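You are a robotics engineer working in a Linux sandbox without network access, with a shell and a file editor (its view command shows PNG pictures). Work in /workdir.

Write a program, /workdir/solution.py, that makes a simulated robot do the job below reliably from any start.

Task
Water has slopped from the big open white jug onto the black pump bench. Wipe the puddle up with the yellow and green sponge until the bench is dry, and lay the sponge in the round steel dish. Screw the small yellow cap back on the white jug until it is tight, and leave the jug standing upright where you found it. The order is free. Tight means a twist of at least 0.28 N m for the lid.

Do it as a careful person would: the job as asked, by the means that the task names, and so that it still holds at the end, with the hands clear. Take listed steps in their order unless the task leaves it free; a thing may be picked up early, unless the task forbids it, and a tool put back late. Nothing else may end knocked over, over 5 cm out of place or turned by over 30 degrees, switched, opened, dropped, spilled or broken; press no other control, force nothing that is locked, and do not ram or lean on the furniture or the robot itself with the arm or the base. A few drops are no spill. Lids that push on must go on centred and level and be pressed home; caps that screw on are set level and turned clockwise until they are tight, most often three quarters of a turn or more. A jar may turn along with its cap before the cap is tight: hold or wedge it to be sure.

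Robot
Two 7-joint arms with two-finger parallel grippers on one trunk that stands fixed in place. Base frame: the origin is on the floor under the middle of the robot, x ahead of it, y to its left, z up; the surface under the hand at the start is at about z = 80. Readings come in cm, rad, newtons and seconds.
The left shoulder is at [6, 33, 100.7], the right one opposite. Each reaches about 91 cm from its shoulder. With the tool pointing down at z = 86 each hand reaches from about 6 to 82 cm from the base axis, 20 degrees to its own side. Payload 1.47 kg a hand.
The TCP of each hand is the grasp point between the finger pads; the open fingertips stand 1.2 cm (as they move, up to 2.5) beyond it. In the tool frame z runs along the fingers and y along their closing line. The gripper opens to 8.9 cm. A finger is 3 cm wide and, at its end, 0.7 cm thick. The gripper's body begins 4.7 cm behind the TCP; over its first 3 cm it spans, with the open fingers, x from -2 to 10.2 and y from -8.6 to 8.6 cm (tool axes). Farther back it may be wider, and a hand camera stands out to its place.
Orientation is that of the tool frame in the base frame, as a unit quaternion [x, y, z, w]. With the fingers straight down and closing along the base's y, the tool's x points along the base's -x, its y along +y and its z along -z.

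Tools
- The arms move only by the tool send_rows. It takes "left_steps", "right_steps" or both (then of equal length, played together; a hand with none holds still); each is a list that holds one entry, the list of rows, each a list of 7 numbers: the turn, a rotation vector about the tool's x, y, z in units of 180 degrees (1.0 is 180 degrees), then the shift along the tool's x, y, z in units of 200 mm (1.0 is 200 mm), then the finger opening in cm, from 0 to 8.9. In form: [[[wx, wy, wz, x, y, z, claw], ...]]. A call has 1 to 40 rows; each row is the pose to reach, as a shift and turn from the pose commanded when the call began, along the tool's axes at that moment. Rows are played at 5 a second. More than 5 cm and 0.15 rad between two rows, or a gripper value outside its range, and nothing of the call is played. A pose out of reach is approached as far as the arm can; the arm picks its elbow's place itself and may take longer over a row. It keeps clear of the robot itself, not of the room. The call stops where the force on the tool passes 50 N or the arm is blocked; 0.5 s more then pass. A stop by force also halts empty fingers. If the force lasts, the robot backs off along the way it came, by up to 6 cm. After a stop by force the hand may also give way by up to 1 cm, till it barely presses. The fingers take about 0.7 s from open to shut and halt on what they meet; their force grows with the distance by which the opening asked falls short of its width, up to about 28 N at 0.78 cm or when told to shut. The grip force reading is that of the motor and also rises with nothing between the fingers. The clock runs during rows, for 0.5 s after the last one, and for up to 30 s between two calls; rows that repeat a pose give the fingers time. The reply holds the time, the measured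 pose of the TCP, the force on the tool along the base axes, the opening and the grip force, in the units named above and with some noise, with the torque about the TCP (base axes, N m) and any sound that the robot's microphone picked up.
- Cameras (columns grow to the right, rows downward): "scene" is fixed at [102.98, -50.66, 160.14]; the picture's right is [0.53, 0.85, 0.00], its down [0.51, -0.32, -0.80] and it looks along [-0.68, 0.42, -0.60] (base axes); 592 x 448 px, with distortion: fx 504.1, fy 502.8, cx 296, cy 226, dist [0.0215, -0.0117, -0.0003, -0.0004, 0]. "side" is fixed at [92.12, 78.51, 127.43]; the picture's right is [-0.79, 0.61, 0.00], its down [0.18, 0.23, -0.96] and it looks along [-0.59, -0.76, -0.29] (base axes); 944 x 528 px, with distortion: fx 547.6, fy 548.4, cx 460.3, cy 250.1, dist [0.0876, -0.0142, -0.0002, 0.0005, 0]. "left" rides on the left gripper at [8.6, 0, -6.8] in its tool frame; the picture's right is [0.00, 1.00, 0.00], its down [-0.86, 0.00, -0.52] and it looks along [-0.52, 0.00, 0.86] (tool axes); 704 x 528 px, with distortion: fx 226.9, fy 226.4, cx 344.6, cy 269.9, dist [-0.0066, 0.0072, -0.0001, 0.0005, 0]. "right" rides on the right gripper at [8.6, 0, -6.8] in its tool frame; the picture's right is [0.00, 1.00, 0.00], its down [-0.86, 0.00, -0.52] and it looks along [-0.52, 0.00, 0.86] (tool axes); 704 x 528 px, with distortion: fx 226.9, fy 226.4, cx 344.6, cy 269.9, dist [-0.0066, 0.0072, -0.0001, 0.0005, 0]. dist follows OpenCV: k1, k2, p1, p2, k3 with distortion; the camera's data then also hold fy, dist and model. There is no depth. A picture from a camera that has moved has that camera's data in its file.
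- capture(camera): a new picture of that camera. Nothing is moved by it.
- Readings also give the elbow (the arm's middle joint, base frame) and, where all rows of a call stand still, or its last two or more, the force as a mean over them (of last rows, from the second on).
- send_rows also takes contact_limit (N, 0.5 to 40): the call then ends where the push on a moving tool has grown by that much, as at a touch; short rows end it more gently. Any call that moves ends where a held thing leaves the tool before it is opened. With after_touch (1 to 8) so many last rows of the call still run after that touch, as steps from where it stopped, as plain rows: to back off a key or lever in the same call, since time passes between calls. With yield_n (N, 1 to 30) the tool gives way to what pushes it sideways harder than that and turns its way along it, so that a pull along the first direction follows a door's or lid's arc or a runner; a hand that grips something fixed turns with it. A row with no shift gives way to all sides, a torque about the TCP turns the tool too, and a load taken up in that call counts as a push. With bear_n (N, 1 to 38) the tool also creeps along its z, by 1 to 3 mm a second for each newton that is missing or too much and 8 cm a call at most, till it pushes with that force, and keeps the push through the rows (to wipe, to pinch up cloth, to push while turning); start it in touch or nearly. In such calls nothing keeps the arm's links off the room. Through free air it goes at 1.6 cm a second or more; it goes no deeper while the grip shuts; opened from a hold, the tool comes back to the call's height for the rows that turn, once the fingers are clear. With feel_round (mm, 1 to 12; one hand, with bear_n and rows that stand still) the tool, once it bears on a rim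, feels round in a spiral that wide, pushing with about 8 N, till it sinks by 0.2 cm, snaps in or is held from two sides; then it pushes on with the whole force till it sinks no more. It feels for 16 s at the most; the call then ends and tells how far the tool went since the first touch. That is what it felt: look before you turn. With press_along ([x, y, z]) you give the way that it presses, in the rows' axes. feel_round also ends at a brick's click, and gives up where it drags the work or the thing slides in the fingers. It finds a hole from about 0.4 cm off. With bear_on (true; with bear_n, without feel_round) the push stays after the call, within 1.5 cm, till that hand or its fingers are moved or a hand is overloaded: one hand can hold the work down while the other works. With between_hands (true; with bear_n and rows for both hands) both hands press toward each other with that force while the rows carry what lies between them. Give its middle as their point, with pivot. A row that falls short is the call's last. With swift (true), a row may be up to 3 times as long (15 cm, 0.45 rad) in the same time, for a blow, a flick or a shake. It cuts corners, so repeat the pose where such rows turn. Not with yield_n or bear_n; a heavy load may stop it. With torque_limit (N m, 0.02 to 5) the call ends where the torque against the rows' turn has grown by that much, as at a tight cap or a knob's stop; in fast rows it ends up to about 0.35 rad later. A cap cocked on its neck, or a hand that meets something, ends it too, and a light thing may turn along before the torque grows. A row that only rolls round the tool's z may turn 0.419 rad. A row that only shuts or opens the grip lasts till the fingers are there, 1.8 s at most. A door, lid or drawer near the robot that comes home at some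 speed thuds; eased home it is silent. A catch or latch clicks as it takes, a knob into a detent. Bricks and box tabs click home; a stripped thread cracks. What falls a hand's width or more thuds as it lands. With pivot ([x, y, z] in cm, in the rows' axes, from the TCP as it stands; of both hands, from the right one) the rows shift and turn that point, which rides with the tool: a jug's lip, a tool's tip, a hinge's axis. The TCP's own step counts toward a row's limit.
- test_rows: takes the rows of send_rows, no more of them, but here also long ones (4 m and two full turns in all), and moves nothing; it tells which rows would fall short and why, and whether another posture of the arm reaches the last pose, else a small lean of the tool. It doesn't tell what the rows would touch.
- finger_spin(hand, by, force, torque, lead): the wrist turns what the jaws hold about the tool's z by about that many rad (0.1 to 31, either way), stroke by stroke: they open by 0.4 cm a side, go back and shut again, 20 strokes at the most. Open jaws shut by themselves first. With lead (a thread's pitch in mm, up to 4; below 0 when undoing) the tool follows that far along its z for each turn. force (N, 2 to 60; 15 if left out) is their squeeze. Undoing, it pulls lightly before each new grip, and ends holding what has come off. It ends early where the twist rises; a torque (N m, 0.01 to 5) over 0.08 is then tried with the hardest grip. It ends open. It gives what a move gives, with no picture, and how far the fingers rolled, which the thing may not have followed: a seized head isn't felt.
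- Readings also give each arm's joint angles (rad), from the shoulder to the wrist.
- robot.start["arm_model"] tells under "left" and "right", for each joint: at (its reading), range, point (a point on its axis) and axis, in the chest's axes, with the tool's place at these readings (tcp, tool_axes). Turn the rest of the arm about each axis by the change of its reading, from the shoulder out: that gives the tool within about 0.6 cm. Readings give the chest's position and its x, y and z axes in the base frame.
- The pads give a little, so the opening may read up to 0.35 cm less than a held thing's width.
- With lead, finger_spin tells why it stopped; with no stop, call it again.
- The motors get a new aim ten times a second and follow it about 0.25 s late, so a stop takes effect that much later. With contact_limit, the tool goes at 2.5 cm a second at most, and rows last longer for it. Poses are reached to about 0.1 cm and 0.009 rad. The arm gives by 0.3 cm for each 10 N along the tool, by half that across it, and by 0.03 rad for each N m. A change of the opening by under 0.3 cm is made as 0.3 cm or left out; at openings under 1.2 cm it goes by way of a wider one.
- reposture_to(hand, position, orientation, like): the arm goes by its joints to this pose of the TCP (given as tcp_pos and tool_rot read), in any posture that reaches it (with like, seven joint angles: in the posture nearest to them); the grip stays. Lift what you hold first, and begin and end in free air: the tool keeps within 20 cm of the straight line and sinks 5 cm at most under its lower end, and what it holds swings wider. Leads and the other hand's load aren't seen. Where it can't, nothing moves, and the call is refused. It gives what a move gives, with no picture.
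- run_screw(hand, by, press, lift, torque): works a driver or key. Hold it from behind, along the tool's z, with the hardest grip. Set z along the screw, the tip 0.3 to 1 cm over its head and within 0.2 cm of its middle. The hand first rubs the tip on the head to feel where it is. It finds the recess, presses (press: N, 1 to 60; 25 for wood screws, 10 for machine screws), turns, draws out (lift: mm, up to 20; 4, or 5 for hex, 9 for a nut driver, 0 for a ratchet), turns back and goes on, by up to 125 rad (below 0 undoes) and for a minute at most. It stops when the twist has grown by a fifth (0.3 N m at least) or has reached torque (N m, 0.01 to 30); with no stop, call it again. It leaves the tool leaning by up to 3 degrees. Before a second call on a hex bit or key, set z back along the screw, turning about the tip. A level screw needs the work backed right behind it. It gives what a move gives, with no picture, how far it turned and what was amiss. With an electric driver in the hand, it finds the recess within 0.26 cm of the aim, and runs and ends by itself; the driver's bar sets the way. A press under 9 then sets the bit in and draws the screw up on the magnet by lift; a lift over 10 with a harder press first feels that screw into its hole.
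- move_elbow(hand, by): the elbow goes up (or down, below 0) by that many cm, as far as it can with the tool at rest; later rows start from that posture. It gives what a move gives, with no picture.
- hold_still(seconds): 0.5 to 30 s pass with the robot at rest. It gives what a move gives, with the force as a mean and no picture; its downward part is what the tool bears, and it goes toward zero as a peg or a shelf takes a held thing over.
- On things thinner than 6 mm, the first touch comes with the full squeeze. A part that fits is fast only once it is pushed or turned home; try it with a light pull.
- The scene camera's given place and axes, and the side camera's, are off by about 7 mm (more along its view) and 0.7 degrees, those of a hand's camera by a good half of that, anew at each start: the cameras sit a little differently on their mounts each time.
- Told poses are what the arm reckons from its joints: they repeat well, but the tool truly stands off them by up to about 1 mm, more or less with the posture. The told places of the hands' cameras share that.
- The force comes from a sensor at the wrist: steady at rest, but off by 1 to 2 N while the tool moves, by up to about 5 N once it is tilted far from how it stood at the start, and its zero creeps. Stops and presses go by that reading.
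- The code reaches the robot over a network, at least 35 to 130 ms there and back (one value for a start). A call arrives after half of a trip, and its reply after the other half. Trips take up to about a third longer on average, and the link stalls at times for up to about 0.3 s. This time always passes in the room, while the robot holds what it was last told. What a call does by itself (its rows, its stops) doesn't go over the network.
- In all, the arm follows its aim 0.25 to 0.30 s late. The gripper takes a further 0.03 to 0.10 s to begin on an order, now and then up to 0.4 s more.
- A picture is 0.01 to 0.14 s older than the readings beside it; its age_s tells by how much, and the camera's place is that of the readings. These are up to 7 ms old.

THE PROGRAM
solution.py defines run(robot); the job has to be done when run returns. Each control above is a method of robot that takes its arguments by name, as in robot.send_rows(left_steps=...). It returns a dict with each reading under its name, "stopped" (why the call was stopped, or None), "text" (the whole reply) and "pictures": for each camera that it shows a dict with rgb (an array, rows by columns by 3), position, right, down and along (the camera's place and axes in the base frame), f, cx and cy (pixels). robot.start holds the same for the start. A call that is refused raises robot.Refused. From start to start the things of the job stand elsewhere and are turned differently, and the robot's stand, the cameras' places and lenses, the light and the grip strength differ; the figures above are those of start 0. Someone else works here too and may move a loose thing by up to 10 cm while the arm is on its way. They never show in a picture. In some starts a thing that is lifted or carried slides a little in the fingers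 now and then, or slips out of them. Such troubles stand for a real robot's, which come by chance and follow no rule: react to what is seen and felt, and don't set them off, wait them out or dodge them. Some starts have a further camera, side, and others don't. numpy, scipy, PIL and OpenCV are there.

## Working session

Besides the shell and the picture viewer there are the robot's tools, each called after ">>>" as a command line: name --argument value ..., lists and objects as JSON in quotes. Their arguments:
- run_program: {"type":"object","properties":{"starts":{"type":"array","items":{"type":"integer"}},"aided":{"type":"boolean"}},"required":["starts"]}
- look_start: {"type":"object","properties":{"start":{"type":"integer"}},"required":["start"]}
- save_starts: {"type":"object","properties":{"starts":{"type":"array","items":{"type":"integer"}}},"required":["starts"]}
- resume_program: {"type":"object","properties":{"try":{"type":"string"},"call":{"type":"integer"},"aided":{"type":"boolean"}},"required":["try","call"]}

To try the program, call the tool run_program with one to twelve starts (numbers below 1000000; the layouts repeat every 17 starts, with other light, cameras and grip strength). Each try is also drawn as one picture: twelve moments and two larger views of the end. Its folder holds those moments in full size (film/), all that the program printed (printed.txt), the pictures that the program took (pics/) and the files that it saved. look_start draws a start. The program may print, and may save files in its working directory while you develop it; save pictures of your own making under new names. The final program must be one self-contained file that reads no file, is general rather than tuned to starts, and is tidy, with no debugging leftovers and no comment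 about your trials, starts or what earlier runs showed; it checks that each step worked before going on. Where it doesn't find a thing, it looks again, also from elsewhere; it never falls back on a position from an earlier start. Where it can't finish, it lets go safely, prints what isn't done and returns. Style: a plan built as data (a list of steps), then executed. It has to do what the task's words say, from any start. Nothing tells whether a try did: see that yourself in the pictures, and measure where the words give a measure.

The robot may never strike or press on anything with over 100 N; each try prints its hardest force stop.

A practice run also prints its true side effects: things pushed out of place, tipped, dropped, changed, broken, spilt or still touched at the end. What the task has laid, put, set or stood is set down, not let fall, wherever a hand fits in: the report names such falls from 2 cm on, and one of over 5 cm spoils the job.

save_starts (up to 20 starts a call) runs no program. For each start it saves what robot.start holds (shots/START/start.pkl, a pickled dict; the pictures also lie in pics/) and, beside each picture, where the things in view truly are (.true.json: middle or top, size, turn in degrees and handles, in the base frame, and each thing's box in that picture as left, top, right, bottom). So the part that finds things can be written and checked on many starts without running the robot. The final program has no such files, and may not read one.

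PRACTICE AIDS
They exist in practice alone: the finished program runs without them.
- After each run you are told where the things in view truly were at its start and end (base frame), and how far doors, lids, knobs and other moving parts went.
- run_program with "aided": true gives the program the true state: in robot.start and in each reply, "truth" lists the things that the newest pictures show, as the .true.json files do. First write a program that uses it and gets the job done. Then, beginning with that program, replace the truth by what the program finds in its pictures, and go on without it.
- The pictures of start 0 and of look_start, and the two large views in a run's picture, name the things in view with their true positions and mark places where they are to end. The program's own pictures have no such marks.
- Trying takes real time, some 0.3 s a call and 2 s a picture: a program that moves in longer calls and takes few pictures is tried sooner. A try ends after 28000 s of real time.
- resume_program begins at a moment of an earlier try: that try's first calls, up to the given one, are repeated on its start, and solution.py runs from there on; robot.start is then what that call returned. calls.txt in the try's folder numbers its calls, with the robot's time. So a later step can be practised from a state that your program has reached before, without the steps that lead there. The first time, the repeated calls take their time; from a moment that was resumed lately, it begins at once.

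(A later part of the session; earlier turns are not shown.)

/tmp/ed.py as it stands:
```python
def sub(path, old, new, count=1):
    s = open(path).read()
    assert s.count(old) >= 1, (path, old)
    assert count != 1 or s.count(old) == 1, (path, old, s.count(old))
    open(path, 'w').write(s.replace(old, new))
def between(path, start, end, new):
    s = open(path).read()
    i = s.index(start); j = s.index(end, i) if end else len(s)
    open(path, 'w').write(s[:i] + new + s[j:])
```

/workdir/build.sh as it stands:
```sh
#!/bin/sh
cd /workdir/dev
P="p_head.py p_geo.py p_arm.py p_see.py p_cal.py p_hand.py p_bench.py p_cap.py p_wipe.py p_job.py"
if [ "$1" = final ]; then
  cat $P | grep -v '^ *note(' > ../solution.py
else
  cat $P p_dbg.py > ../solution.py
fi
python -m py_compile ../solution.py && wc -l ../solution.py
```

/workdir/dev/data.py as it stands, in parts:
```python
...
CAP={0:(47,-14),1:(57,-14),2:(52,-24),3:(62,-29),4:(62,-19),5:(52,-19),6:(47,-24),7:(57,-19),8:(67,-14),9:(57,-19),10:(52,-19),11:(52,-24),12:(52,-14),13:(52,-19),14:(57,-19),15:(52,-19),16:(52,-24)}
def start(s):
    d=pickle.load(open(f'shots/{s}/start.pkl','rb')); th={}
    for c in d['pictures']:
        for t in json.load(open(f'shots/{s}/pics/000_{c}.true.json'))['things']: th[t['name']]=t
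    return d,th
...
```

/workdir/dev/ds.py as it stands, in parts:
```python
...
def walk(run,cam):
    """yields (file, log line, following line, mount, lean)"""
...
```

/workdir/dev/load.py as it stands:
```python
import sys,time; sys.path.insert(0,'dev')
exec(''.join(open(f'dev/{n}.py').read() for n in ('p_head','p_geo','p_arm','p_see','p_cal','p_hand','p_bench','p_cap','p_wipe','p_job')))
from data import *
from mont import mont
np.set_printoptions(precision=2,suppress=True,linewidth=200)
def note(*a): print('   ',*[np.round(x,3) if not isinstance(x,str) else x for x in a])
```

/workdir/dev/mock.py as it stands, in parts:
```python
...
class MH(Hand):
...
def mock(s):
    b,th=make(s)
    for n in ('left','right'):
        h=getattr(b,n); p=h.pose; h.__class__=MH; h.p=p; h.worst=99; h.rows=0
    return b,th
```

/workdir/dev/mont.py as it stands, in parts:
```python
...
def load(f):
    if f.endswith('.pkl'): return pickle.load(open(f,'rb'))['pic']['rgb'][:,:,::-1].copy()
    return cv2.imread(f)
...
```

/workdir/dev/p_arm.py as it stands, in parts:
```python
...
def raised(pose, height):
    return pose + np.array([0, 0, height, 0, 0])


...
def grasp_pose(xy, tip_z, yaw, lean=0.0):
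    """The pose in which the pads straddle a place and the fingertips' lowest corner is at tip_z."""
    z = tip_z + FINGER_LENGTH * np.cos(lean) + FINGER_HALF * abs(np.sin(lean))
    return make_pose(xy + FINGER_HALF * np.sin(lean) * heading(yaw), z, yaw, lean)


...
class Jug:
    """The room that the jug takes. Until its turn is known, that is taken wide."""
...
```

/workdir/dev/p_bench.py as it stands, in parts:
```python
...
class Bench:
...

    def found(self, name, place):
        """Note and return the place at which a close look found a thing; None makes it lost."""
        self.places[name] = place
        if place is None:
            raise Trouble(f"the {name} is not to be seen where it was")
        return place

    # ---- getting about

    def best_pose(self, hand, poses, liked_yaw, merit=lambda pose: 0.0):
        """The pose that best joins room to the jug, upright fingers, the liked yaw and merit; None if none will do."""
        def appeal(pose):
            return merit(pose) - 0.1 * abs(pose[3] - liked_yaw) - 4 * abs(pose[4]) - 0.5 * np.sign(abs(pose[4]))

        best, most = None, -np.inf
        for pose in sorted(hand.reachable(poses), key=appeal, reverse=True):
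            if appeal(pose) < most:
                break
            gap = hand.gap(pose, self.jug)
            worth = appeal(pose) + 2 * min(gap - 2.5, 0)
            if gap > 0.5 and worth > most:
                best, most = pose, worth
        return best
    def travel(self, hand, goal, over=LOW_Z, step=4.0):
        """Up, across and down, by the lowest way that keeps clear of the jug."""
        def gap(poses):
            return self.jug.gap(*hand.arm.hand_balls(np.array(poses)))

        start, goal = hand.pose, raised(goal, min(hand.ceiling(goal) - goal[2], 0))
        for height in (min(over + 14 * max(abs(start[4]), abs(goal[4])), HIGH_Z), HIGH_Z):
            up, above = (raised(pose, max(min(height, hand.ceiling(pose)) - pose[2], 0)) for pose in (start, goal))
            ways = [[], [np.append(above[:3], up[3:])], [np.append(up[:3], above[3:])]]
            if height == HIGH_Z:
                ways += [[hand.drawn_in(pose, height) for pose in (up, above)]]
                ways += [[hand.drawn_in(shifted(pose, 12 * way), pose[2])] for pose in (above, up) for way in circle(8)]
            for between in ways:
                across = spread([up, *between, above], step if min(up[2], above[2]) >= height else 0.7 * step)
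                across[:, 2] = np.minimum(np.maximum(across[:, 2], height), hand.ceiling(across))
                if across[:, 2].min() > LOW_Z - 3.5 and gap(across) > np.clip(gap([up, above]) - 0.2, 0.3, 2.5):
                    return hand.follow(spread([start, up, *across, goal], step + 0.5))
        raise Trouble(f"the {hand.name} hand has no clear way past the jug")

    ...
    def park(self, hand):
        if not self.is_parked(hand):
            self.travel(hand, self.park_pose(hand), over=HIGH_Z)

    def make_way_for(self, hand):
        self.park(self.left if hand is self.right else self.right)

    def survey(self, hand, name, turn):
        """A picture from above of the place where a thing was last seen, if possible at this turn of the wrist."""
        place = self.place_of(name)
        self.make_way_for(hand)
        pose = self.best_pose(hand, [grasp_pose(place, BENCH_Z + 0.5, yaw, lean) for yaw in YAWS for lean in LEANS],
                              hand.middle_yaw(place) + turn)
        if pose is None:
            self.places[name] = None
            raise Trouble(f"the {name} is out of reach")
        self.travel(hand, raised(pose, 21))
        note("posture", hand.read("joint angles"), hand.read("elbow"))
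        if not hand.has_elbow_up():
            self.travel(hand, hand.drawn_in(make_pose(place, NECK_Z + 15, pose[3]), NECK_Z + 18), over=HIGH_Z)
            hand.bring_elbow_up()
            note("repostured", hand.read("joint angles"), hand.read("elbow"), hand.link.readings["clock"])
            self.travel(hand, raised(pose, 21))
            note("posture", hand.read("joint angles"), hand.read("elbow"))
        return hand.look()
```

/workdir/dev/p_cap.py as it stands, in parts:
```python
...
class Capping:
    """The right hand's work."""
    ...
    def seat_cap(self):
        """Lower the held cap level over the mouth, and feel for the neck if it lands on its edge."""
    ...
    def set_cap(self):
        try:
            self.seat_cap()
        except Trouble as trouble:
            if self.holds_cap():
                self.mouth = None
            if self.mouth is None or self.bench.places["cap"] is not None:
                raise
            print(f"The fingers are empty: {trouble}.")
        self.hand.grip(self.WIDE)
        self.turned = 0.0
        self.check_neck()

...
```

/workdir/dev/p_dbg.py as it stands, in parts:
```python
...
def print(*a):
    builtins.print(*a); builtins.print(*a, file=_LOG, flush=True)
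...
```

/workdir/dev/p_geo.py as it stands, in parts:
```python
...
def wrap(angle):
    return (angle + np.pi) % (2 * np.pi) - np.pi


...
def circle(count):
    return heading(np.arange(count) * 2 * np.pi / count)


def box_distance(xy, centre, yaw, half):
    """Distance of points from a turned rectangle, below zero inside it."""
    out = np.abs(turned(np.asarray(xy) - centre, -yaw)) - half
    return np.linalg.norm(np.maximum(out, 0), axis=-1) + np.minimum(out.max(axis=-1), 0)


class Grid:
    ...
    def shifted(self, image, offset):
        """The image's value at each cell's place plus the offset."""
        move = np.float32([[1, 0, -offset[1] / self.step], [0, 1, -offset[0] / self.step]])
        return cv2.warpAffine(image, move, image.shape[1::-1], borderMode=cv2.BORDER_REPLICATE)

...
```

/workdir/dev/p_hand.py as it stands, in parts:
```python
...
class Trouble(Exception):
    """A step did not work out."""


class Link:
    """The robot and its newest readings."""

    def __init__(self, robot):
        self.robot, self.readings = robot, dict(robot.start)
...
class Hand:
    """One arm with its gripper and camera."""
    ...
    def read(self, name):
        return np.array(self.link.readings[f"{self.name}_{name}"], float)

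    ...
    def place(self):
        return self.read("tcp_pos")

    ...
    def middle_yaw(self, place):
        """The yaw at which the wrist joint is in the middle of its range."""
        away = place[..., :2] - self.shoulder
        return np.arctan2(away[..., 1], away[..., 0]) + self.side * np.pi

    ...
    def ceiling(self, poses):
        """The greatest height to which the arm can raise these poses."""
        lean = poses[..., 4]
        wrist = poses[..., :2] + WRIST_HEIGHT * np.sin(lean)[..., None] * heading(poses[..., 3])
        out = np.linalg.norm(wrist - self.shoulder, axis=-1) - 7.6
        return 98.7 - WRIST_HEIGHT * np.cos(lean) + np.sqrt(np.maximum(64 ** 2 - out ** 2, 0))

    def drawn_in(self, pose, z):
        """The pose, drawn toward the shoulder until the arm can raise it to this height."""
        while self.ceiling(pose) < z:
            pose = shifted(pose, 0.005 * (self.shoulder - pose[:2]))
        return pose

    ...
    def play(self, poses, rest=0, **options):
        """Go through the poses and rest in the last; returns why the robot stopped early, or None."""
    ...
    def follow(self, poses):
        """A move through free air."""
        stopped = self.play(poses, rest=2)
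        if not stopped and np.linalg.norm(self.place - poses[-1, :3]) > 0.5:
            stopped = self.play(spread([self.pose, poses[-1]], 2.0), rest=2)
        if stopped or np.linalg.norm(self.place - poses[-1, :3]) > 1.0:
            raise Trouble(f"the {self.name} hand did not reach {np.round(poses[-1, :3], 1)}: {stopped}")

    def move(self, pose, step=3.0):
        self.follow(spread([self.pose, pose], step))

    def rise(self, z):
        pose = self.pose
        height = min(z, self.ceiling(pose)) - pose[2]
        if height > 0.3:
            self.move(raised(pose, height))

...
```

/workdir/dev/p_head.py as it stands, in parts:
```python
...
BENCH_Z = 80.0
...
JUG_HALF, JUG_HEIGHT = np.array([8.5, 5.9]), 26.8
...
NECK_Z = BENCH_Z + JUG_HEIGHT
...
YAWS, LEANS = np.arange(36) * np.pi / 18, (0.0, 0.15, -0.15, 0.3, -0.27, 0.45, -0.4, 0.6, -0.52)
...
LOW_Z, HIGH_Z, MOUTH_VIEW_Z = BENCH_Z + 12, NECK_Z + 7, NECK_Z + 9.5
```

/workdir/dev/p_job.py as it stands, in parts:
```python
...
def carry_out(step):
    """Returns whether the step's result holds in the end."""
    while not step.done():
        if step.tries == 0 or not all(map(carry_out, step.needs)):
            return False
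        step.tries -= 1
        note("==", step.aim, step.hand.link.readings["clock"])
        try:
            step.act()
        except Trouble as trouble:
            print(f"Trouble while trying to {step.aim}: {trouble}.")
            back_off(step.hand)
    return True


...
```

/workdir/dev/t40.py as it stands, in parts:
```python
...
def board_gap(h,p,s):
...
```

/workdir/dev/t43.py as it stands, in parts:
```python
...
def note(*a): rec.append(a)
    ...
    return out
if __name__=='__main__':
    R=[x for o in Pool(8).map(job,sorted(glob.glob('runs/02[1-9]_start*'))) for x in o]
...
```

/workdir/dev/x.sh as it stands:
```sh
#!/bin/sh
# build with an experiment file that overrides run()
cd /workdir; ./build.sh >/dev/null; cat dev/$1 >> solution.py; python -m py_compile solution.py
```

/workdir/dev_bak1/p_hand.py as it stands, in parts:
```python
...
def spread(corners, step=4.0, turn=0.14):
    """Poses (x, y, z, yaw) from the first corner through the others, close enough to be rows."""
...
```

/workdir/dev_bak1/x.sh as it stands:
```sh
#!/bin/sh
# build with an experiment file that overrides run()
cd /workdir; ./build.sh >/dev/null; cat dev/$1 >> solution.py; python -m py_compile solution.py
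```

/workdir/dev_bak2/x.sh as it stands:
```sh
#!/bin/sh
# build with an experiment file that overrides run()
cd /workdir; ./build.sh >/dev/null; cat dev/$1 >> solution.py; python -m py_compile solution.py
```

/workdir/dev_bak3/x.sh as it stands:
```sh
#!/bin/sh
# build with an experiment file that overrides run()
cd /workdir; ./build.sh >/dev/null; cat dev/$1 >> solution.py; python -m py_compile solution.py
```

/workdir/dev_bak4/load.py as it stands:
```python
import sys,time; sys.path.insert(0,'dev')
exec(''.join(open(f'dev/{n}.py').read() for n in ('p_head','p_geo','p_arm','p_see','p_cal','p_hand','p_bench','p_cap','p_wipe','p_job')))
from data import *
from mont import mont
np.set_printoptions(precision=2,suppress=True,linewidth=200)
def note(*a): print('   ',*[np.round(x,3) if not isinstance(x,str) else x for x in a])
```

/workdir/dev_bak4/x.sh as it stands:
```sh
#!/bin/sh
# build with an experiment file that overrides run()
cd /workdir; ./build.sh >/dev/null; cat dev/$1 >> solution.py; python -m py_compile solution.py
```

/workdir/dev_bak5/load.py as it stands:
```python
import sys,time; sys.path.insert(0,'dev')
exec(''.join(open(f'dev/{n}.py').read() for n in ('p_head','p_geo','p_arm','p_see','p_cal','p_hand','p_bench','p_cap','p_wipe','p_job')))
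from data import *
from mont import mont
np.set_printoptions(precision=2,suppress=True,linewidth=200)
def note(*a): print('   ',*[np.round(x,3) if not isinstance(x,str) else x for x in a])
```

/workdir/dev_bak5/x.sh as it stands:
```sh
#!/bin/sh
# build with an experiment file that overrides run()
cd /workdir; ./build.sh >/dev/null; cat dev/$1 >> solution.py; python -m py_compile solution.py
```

View /workdir/runs/031_start119/film.png

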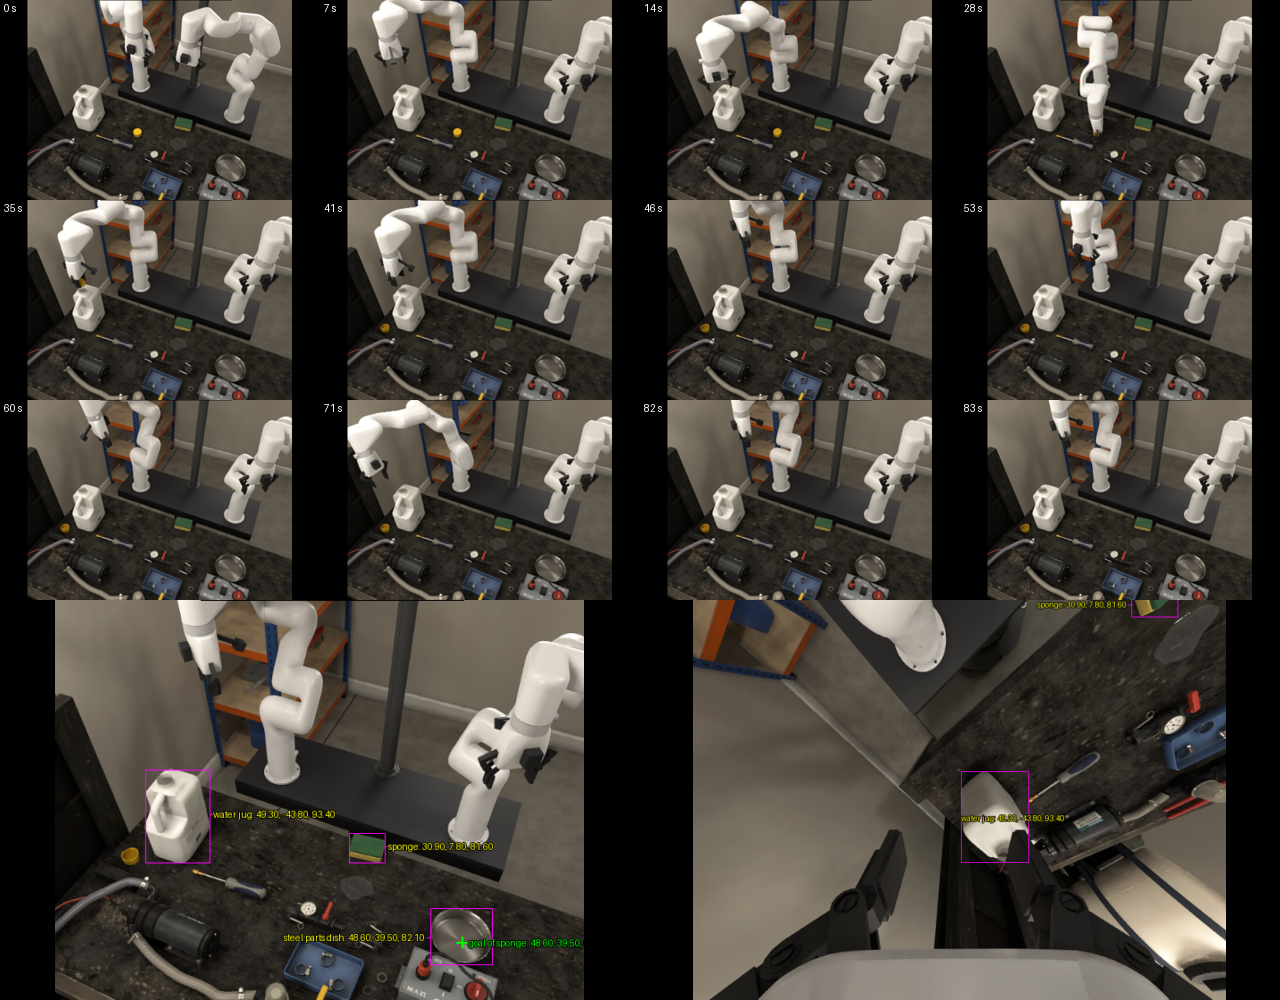

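```bash
cd /workdir && cat runs/*/printed.txt | grep -o "did not reach .*" | sed 's/did not reach \[[^]]*\]: //; s/row [0-9]*/row N/; s/at [0-9]* N/at X N/' | cut -c1-140 | sort | uniq -c | sort -rn | head; cat dev/mock.py | head -70; python - <<'E'
exec(open('dev/load.py').read())
for s in range(17):
    d,th=start(s); j=np.array(th['water jug']['centre'][:2]); b=np.array(CAP[s])+[5.5,-47]
    print(s,j,b,b-j)
E
```

```text
     23 the held thing left the tool (emulated).
     13 stopped in row N (right hand): the held thing left the tool; the commanded pose is now the measured one.
     10 stopped in row N (right hand): the force on the tool passed its limit at X N (the readings are from after the stop); the commanded pose is n
      9 let go
      9 None
      8 did not reach {np.round(place, 1)}: {stopped}")
      5 stopped in row N (right hand): the held thing left the tool; the commanded pose is now the measured one
      4 did not reach {np.round(poses[-1][:3], 1)}: {stopped}")
      3 stopped in row N (right hand): the arm was blocked; the commanded pose is now the measured one
      3 did not reach {np.round(poses[-1, :3], 1)}: {stopped}")
exec(open('dev/load.py').read())
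def note(*a): pass
class Fake:
    class Refused(Exception): pass
def make(s):
    d,th=start(s); r=Fake(); r.start=d
    b=Bench.__new__(Bench); b.link=Link(r); b.left,b.right=Hand(b.link,'left'),Hand(b.link,'right')
    return b,th
class MH(Hand):
    pose=property(lambda self:self.p.copy()); place=property(lambda self:self.p[:3].copy())
    def follow(self,poses):
        allp=np.vstack([self.p,poses]); dp=np.diff(allp,axis=0)
        assert np.linalg.norm(dp[:,:3],axis=1).max()<5 and np.linalg.norm(dp[:,3:],axis=1).max()<.15
        self.worst=min(self.worst,min(self.gap(p,self.true) for p in poses[::2]))
        self.rows+=len(poses); self.p=poses[-1].copy()
def mock(s):
    b,th=make(s)
    for n in ('left','right'):
        h=getattr(b,n); p=h.pose; h.__class__=MH; h.p=p; h.worst=99; h.rows=0
    return b,th
0 [ 49.3 -43.8] [ 52.5 -61. ] [  3.2 -17.2]
1 [ 47.  -31.3] [ 62.5 -61. ] [ 15.5 -29.7]
2 [ 43.7 -45.7] [ 57.5 -71. ] [ 13.8 -25.3]
3 [ 51.3 -43.4] [ 67.5 -76. ] [ 16.2 -32.6]
4 [ 51.7 -30. ] [ 67.5 -66. ] [ 15.8 -36. ]
5 [ 45. -51.] [ 57.5 -66. ] [ 12.5 -15. ]
6 [ 42.  -39.3] [ 52.5 -71. ] [ 10.5 -31.7]
7 [ 47.  -44.3] [ 62.5 -66. ] [ 15.5 -21.7]
8 [ 53.1 -31.8] [ 72.5 -61. ] [ 19.4 -29.2]
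9 [ 49.  -49.6] [ 62.5 -66. ] [ 13.5 -16.4]
10 [ 48.1 -50.6] [ 57.5 -66. ] [  9.4 -15.4]
11 [ 47.4 -56.5] [ 57.5 -71. ] [ 10.1 -14.5]
12 [ 49.9 -42.7] [ 57.5 -61. ] [  7.6 -18.3]
13 [ 44.7 -35.2] [ 57.5 -66. ] [ 12.8 -30.8]
14 [ 48.6 -43.4] [ 62.5 -66. ] [ 13.9 -22.6]
15 [ 41.4 -53.2] [ 57.5 -66. ] [ 16.1 -12.8]
16 [ 41.6 -38.8] [ 57.5 -71. ] [ 15.9 -32.2]
```

```bash
cd /workdir && grep -H "was blocked\|passed its limit" runs/*/printed.txt | sed 's/; the commanded.*//; s/(the readings.*//' | cut -c1-230; cat dev/t40.py | head -70
```

```text
runs/011_start2/printed.txt:<run_path>.Trouble: the right hand did not reach [ 43.8 -45.5 112.8]: stopped in row 4 (right hand): the arm was blocked
runs/011_start6/printed.txt:<run_path>.Trouble: the right hand did not reach [ 42.1 -39.1 112.8]: stopped in row 4 (right hand): the arm was blocked
runs/011_start7/printed.txt:<run_path>.Trouble: the right hand did not reach [ 47.3 -44.  112.8]: stopped in row 4 (right hand): the arm was blocked
runs/023_start45/printed.txt:Trouble while trying to set the cap on the neck: the right hand did not reach [ 48.  -56.1  97.9]: stopped in row 12 (right hand): the force on the tool passed its limit at 55 N 
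runs/023_start55/printed.txt:Trouble while trying to pick up the cap: the right hand did not reach [ 62.6 -18.9  89.7]: stopped in row 4 (right hand): the arm was blocked
runs/023_start55/printed.txt:Trouble while trying to pick up the cap: the right hand did not reach [ 62.5 -19.   89.7]: stopped in row 7 (right hand): the arm was blocked
runs/023_start55/printed.txt:Trouble while trying to pick up the cap: the right hand did not reach [ 62.5 -18.9  89.7]: stopped in row 4 (right hand): the arm was blocked (forearm on something outside)
runs/026_start51/printed.txt:Trouble while trying to set the cap on the neck: the right hand did not reach [ 49.5 -58.9 116.3]: stopped in row 3 (right hand): the force on the tool passed its limit at 61 N 
runs/026_start51/printed.txt:Trouble while trying to measure the jug: the right hand did not reach [ 49.5 -58.9 116.3]: stopped in row 3 (right hand): the force on the tool passed its limit at 62 N 
runs/026_start51/printed.txt:Trouble while trying to measure the jug: the right hand did not reach [ 49.5 -58.9 116.3]: stopped in row 3 (right hand): the force on the tool passed its limit at 62 N 
runs/026_start51/printed.txt:Trouble while trying to measure the jug: the right hand did not reach [ 49.5 -58.9 116.3]: stopped in row 2 (right hand): the force on the tool passed its limit at 64 N 
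runs/026_start51/printed.txt:Trouble while trying to measure the jug: the right hand did not reach [ 49.5 -58.9 116.3]: stopped in row 2 (right hand): the force on the tool passed its limit at 66 N 
runs/031_start119/printed.txt:Trouble while trying to pick up the cap: the right hand did not reach [ 60.8 -54.4 104.1]: stopped in row 18 (right hand): the arm was blocked (hand on something outside)
runs/031_start119/printed.txt:Trouble while trying to pick up the cap: the right hand did not reach [ 60.8 -54.4 104.1]: stopped in row 3 (right hand): the force on the tool passed its limit at 67 N 
runs/031_start119/printed.txt:Trouble while trying to pick up the cap: the right hand did not reach [ 60.7 -54.4 104.1]: stopped in row 3 (right hand): the force on the tool passed its limit at 68 N 
runs/031_start119/printed.txt:Trouble while trying to pick up the cap: the right hand did not reach [ 60.8 -54.4 104.1]: stopped in row 2 (right hand): the force on the tool passed its limit at 94 N 
runs/031_start119/printed.txt:Trouble while trying to draw the right hand back: the right hand did not reach [ 28. -40. 124.]: stopped in row 9 (right hand): the force on the tool passed its limit at 60 N 
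exec(open('dev/mock.py').read())
def board_gap(h,p,s):
    x0,y0=CAP[s][0]+5.5,CAP[s][1]-47
    def g(c,r):
        d=np.stack([x0-c[:,0],np.maximum(c[:,1]-y0,y0-6-c[:,1]),c[:,2]-129.5],1)
        return (np.linalg.norm(np.maximum(d,0),axis=1)-r).min()
    out=g(*h.arm.hand_balls(p))
    for sw in Arm.SWINGS:
        j=h.arm.solve(p,sw,h.usual_joints(p))
        if j is not None: out=min(out,g(*h.arm.forearm_balls(j)))
    return out
for s in range(17):
    b,th=mock(s); J=th['water jug']; jug=np.array(J['centre'][:2]); jy=np.radians(J['yaw']); cap=np.array(CAP[s],float)
    b.jug=Jug(jug,jy,JUG_HALF); R,L=b.right,b.left; R.true=L.true=b.jug
    log=[]
    def follow(poses,f=MH.follow): log.extend(poses); f(R,poses)
    R.follow=follow
    def seg(name):
        r='%s %.1f'%(name,min(board_gap(R,p,s) for p in log)); log.clear(); return r
    def view(turn):
        yaw=R.middle_yaw(jug)+turn; b.travel(R,make_pose(jug+8.6*heading(yaw),MOUTH_VIEW_Z,yaw),over=HIGH_Z)
    out=[]
    b.make_way_for(R)
    view(np.pi/2); view(-np.pi/2); out.append(seg('old'))
    b.park(R); log.clear(); view(1.0); view(1-np.pi); out.append(seg('new')+' z %.1f'%R.p[2])
    b.park(R); log.clear()
    R.p=grasp_pose(jug,SEAT_Z+.3,R.home_yaw(jug)); R.move(R.p-[0,0,0,5.3,0]); out.append(seg('screw'))
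    R.rise(MOUTH_VIEW_Z); b.park(R); out.append(seg('park'))
    for k,(l,r) in enumerate(b.LOOKOUTS):
        r=np.array(r,float); b.travel(R,make_pose(r,r[2],R.home_yaw(r)),over=HIGH_Z); b.park(R); out.append(seg('L%d'%k))
    print(s,*out,sep=' | ')
```

```bash
cd /workdir && python - <<'E'
import sys; sys.path.insert(0,'dev')
from ed import *
f='dev/p_hand.py'
sub(f,'''    """A step did not work out."""

''','''    """A step did not work out."""


class Bump(Trouble):
    """The arm met something in what should be free air, so the step must not be tried again."""

''')
sub(f,'''        """A move through free air."""
        stopped = self.play(poses, rest=2)
''','''        """A move through free air; after a bump the hand goes back the way it came."""
        start, stopped = self.pose, self.play(poses, rest=2)
''')
sub(f,'''        if stopped or np.linalg.norm(self.place - poses[-1, :3]) > 1.0:
''','''        if stopped and ("force" in stopped or "blocked" in stopped):
            reached = np.linalg.norm((poses - self.pose) * [1, 1, 1, 12, 12], axis=1).argmin()
            self.play(spread([self.pose, *poses[:reached][::-1], start], 2.0, 0.1), rest=2)
            raise Bump(f"the {self.name} arm met something on its way to {np.round(poses[-1, :3], 1)}")
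        if stopped or np.linalg.norm(self.place - poses[-1, :3]) > 1.0:
''')
f='dev/p_cap.py'
sub(f,'''            self.seat_cap()
        except Trouble''','''            self.seat_cap()
        except Bump:
            raise
        except Trouble''')
f='dev/p_job.py'
sub(f,'''            print(f"Trouble while trying to {step.aim}: {trouble}.")
''','''            print(f"Trouble while trying to {step.aim}: {trouble}.")
            if isinstance(trouble, Bump):
                step.tries = 0
''')
f='dev/p_bench.py'
sub(f,'''    # ---- getting about

''','''    # ---- getting about

    def is_by_board(self, place):
        """A tall board stands at the bench's right end, beyond the jug; the hands keep out of that corner."""
        limit = min(-48.0, 0.0 if self.jug.centre is None else self.jug.centre[1])
        return place[0] > 40 and place[1] < limit

''')
sub(f,'''                ways += [[hand.drawn_in(shifted(pose, 12 * way), pose[2])] for pose in (above, up) for way in circle(8)]
''','''                asides = [hand.drawn_in(shifted(pose, 12 * way), pose[2]) for pose in (above, up) for way in circle(8)]
                ways += [[aside] for aside in asides if not self.is_by_board(aside)]
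''')
sub(f,'''        if pose is None:
            self.places[name] = None
            raise Trouble(f"the {name} is out of reach")''','''        if pose is None or self.is_by_board(place):
            self.places[name] = None
            raise Trouble(f"the {name} is out of safe reach")''')
E
cat > dev/t44.py <<'E'
# clearance to the board while fetching a cap from anywhere allowed near the jug, and carrying it to the neck
src=open('dev/t40.py').read(); exec(src[:src.index('for s in range(17)')])
from multiprocessing import Pool
def job(s):
    rng=np.random.default_rng(s); res=[]
    for k in range(14):
        b,th=mock(s); J=th['water jug']; jug=np.array(J['centre'][:2]); jy=np.radians(J['yaw'])
        b.jug=Jug(jug,jy,JUG_HALF); R,L=b.right,b.left; R.true=L.true=b.jug
        while True:
            cap=np.array([rng.uniform(max(36,CAP[s][0]-18),75),rng.uniform(-60,-32)])
            if not b.is_by_board(cap) and box_distance(cap,jug,jy,JUG_HALF)>2.5: break
        log=[]
        def follow(poses,f=MH.follow): log.extend(poses); f(R,poses)
        R.follow=follow
        b.make_way_for(R); b.park(R); log.clear()
        turn=wrap(np.pi/2-1.2*rng.integers(0,5))
        pose=b.best_pose(R,[grasp_pose(cap,BENCH_Z+.5,y,l) for y in YAWS for l in LEANS],R.middle_yaw(cap)+turn)
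        if pose is None: res.append((s,cap,'unreach',None)); continue
        try:
            b.travel(R,raised(pose,21)); b.travel(R,raised(pose,6.5)); R.move(pose); R.rise(LOW_Z)
            poses=[grasp_pose(jug,NECK_Z+2.75,y,pose[4]) for y in R.middle_yaw(jug)+np.linspace(-2,2,21)]
            over=max(poses,key=lambda p:min(R.ceiling(p)-p[2],6)-abs(p[3]-R.pose[3]))
            b.travel(R,over,over=over[2]); st='ok'
        except Trouble as t: st='noway'
        res.append((s,cap,st,min(board_gap(R,p,s) for p in log[::2]) if log else None))
    return res
if __name__=='__main__':
    R=[x for o in Pool(2).map(job,range(17)) for x in o]
    from collections import Counter
    print(Counter(r[2] for r in R))
    for r in sorted([r for r in R if r[3] is not None],key=lambda r:r[3])[:14]: print(r)
E
time python dev/t44.py; python dev/t40.py
```

```text
Counter({'ok': 237, 'noway': 1})
(8, array([ 64.89, -47.15]), 'ok', np.float64(3.1590374912384753))
(8, array([ 74.34, -42.79]), 'ok', np.float64(4.3421155550425805))
(12, array([ 72.78, -46.67]), 'ok', np.float64(4.351993895445422))
(15, array([ 71.44, -46.91]), 'ok', np.float64(4.360660156976939))
(15, array([ 67.21, -52.76]), 'ok', np.float64(4.4789787668675665))
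(0, array([ 69.66, -44.84]), 'ok', np.float64(5.025959791749612))
(15, array([ 72.84, -50.73]), 'ok', np.float64(5.453352677634394))
(13, array([ 61.73, -47.24]), 'ok', np.float64(5.786958383592553))
(8, array([ 60.68, -45.72]), 'ok', np.float64(5.8269138089464265))
(1, array([ 57.39, -38.92]), 'ok', np.float64(6.208151423988552))
(1, array([ 54.22, -43.49]), 'ok', np.float64(6.3276401184176825))
(8, array([ 64.36, -43.08]), 'ok', np.float64(6.48219455579246))
(8, array([ 57.09, -47.4 ]), 'ok', np.float64(6.5345473524338855))
(13, array([ 56.66, -41.68]), 'ok', np.float64(6.575808408790666))
0 | old 4.5 | new 6.2 z 116.3 | screw 5.7 | park 9.0 | L0 25.9 | L1 8.3 | L2 14.9 | L3 17.1
1 | old 20.0 | new 21.6 z 116.3 | screw 21.7 | park 22.7 | L0 34.0 | L1 18.3 | L2 15.6 | L3 26.5
2 | old 16.1 | new 17.2 z 116.3 | screw 17.0 | park 20.4 | L0 36.4 | L1 15.8 | L2 25.1 | L3 26.5
3 | old 23.3 | new 25.1 z 116.3 | screw 24.6 | park 27.8 | L0 47.0 | L1 27.0 | L2 31.4 | L3 37.5
4 | old 25.1 | new 26.9 z 116.3 | screw 27.5 | park 28.4 | L0 40.8 | L1 23.7 | L2 21.9 | L3 32.8
5 | old 8.8 | new 7.8 z 116.3 | screw 7.7 | park 12.1 | L0 32.9 | L1 13.9 | L2 20.1 | L3 23.8
6 | old 20.3 | new 21.8 z 116.3 | screw 21.6 | park 23.0 | L0 33.2 | L1 11.7 | L2 24.8 | L3 22.7
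7 | old 14.2 | new 14.9 z 116.3 | screw 14.9 | park 18.4 | L0 36.8 | L1 18.7 | L2 20.5 | L3 28.2
8 | old 22.0 | new 23.9 z 116.3 | screw 23.3 | park 26.5 | L0 42.6 | L1 28.3 | L2 19.8 | L3 35.7
9 | old 10.0 | new 9.5 z 116.3 | screw 9.5 | park 13.5 | L0 36.8 | L1 18.7 | L2 20.5 | L3 28.2
10 | old 6.2 | new 6.3 z 116.3 | screw 6.2 | park 10.0 | L0 32.9 | L1 13.9 | L2 20.1 | L3 23.8
11 | old 7.0 | new 6.0 z 116.3 | screw 5.9 | park 10.3 | L0 36.4 | L1 15.8 | L2 25.1 | L3 26.5
12 | old 6.7 | new 8.9 z 116.3 | screw 8.0 | park 11.2 | L0 29.8 | L1 13.3 | L2 15.1 | L3 21.7
13 | old 19.9 | new 21.5 z 116.3 | screw 21.6 | park 22.6 | L0 32.9 | L1 13.9 | L2 20.1 | L3 23.8
14 | old 13.7 | new 15.0 z 116.3 | screw 14.7 | park 18.1 | L0 36.8 | L1 18.7 | L2 20.5 | L3 28.2
15 | old 8.9 | new 9.7 z 116.3 | screw 8.8 | park 14.0 | L0 32.9 | L1 13.9 | L2 20.1 | L3 23.8
16 | old 22.8 | new 24.8 z 116.3 | screw 24.1 | park 25.9 | L0 36.4 | L1 15.8 | L2 25.1 | L3 26.5
real	0m34.342s
user	1m3.164s
sys	0m0.368s
```

```bash
cd /workdir && cat > dev/e18.py <<'E'

# experiment: an emulated bump half way to the cap; the rest of the plan must go on safely
_state = {"armed": False, "done": False}
_send = Hand.send
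def send(self, moves, **options):
    if not _state["armed"] or _state["done"] or options or len(moves) < 10:
        return _send(self, moves, **options)
    _state["done"] = True
    note("BEFORE", self.pose)
    _send(self, moves[:len(moves) // 2])
    note("BUMP", self.pose)
    return "the force on the tool passed its limit (emulated)"
Hand.send = send
_pick = Capping.pick_cap
def pick(self):
    _state["armed"] = True
    try:
        _pick(self)
    finally:
        note("AFTER", self.hand.pose)
Capping.pick_cap = pick
E
sh dev/x.sh e18.py
```

```text
(no output)
```

>>> run_program --starts '[127]' --aided true

```text
start 127: the program ran to its end; ended at 105 s after 56 calls; force stops 0; side effects: none; picture: runs/032_start127/film.png
truly, at the start (base frame, cm): sponge middle [66.4, -3.5, 81.6]; steel parts dish middle [63.9, 45.4, 82.1], turned -20.0 degrees; water jug middle [53.1, -31.8, 93.4], turned -92.0 degrees
truly, at the end (base frame, cm): sponge middle [63.9, 45.5, 83.0]; steel parts dish middle [63.9, 45.4, 82.1], turned -20.0 degrees; water jug middle [53.1, -31.8, 93.4], turned -92.0 degrees
truly, parts that move: gauge coupler first cam lever turns from 0 (shut) to 125 (open) degrees: 0 at the start, 0 to 0 on the way, 0 at the end; gauge coupler second cam lever turns from 0 (shut) to 125 (open) degrees: 0 at the start, 0 to 0 on the way, 0 at the end; test valve lever turns from 0 (shut) to 90 (open) degrees: 0 at the start, 0 to 0 on the way, 0 at the end; pump outlet clamp screw turns from 0 (shut) to 720 (open) degrees: 630 at the start, 630 to 630 on the way, 630 at the end; dust cap second cam lever turns from 0 (shut) to 125 (open) degrees: -0 at the start, -0 to -0 on the way, -0 at the end; dust cap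 first cam lever turns from 0 (shut) to 125 (open) degrees: -0 at the start, -0 to -0 on the way, -0 at the end; spare clamp screw turns from 0 (shut) to 720 (open) degrees: 0 at the start, 0 to 0 on the way, 0 at the end; gauge needle turns from 0 (shut) to 270 (open) degrees: 0 at the start, 0 to 0 on the way, 0 at the end
Trouble while trying to pick up the cap: the right arm met something on its way to [ 66.7 -14.2 104. ].
Not done: pick up the cap; hold the cap open side down; set the cap on the neck; screw the cap tight on the jug.
```

```bash
cd /workdir && grep "BEFORE\|BUMP\|AFTER\|==\|Trouble\|Not done" runs/032_start127/log.txt
```

```text
== measure the jug 0.0
== pick up the cap 13.9
BEFORE [ 57.36  -24.67  116.18   -5.264   0.002]
BUMP [ 62.22  -19.28  109.96   -3.173  -0.076]
AFTER [ 57.33  -24.65  116.16   -5.259  -0.003]
Trouble while trying to pick up the cap: the right arm met something on its way to [ 66.7 -14.2 104. ].
== draw the right hand back 24.8
== outline the puddle 32.4
== pick up the sponge 38.3
== wipe the bench dry 60.8
== lay the sponge in the dish 86.8
== draw the left hand back 100.9
Not done: pick up the cap; hold the cap open side down; set the cap on the neck; screw the cap tight on the jug.
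```

```bash
cd /workdir && ./build.sh final && awk 'length>120{print FILENAME": "FNR}' solution.py; grep -n "note(\|truth\|open(" solution.py; python - <<'E'
import ast,re
s=open('/workdir/solution.py').read(); t=ast.parse(s)
names=[n.name for n in ast.walk(t) if isinstance(n,(ast.FunctionDef,ast.ClassDef))]+[x.id for n in t.body if isinstance(n,ast.Assign) for tg in n.targets for x in ast.walk(tg) if isinstance(x,ast.Name)]
print([n for n in names if len(re.findall(r'\b'+n+r'\b',s))<2])
E
python -m pyflakes solution.py 2>&1 | head; diff dev/final_v1.py solution.py | grep -c '^[<>]'; cp solution.py dev/final_v2.py
```

```text
1501 ../solution.py
[]
python3.13: No module named pyflakes
168
```

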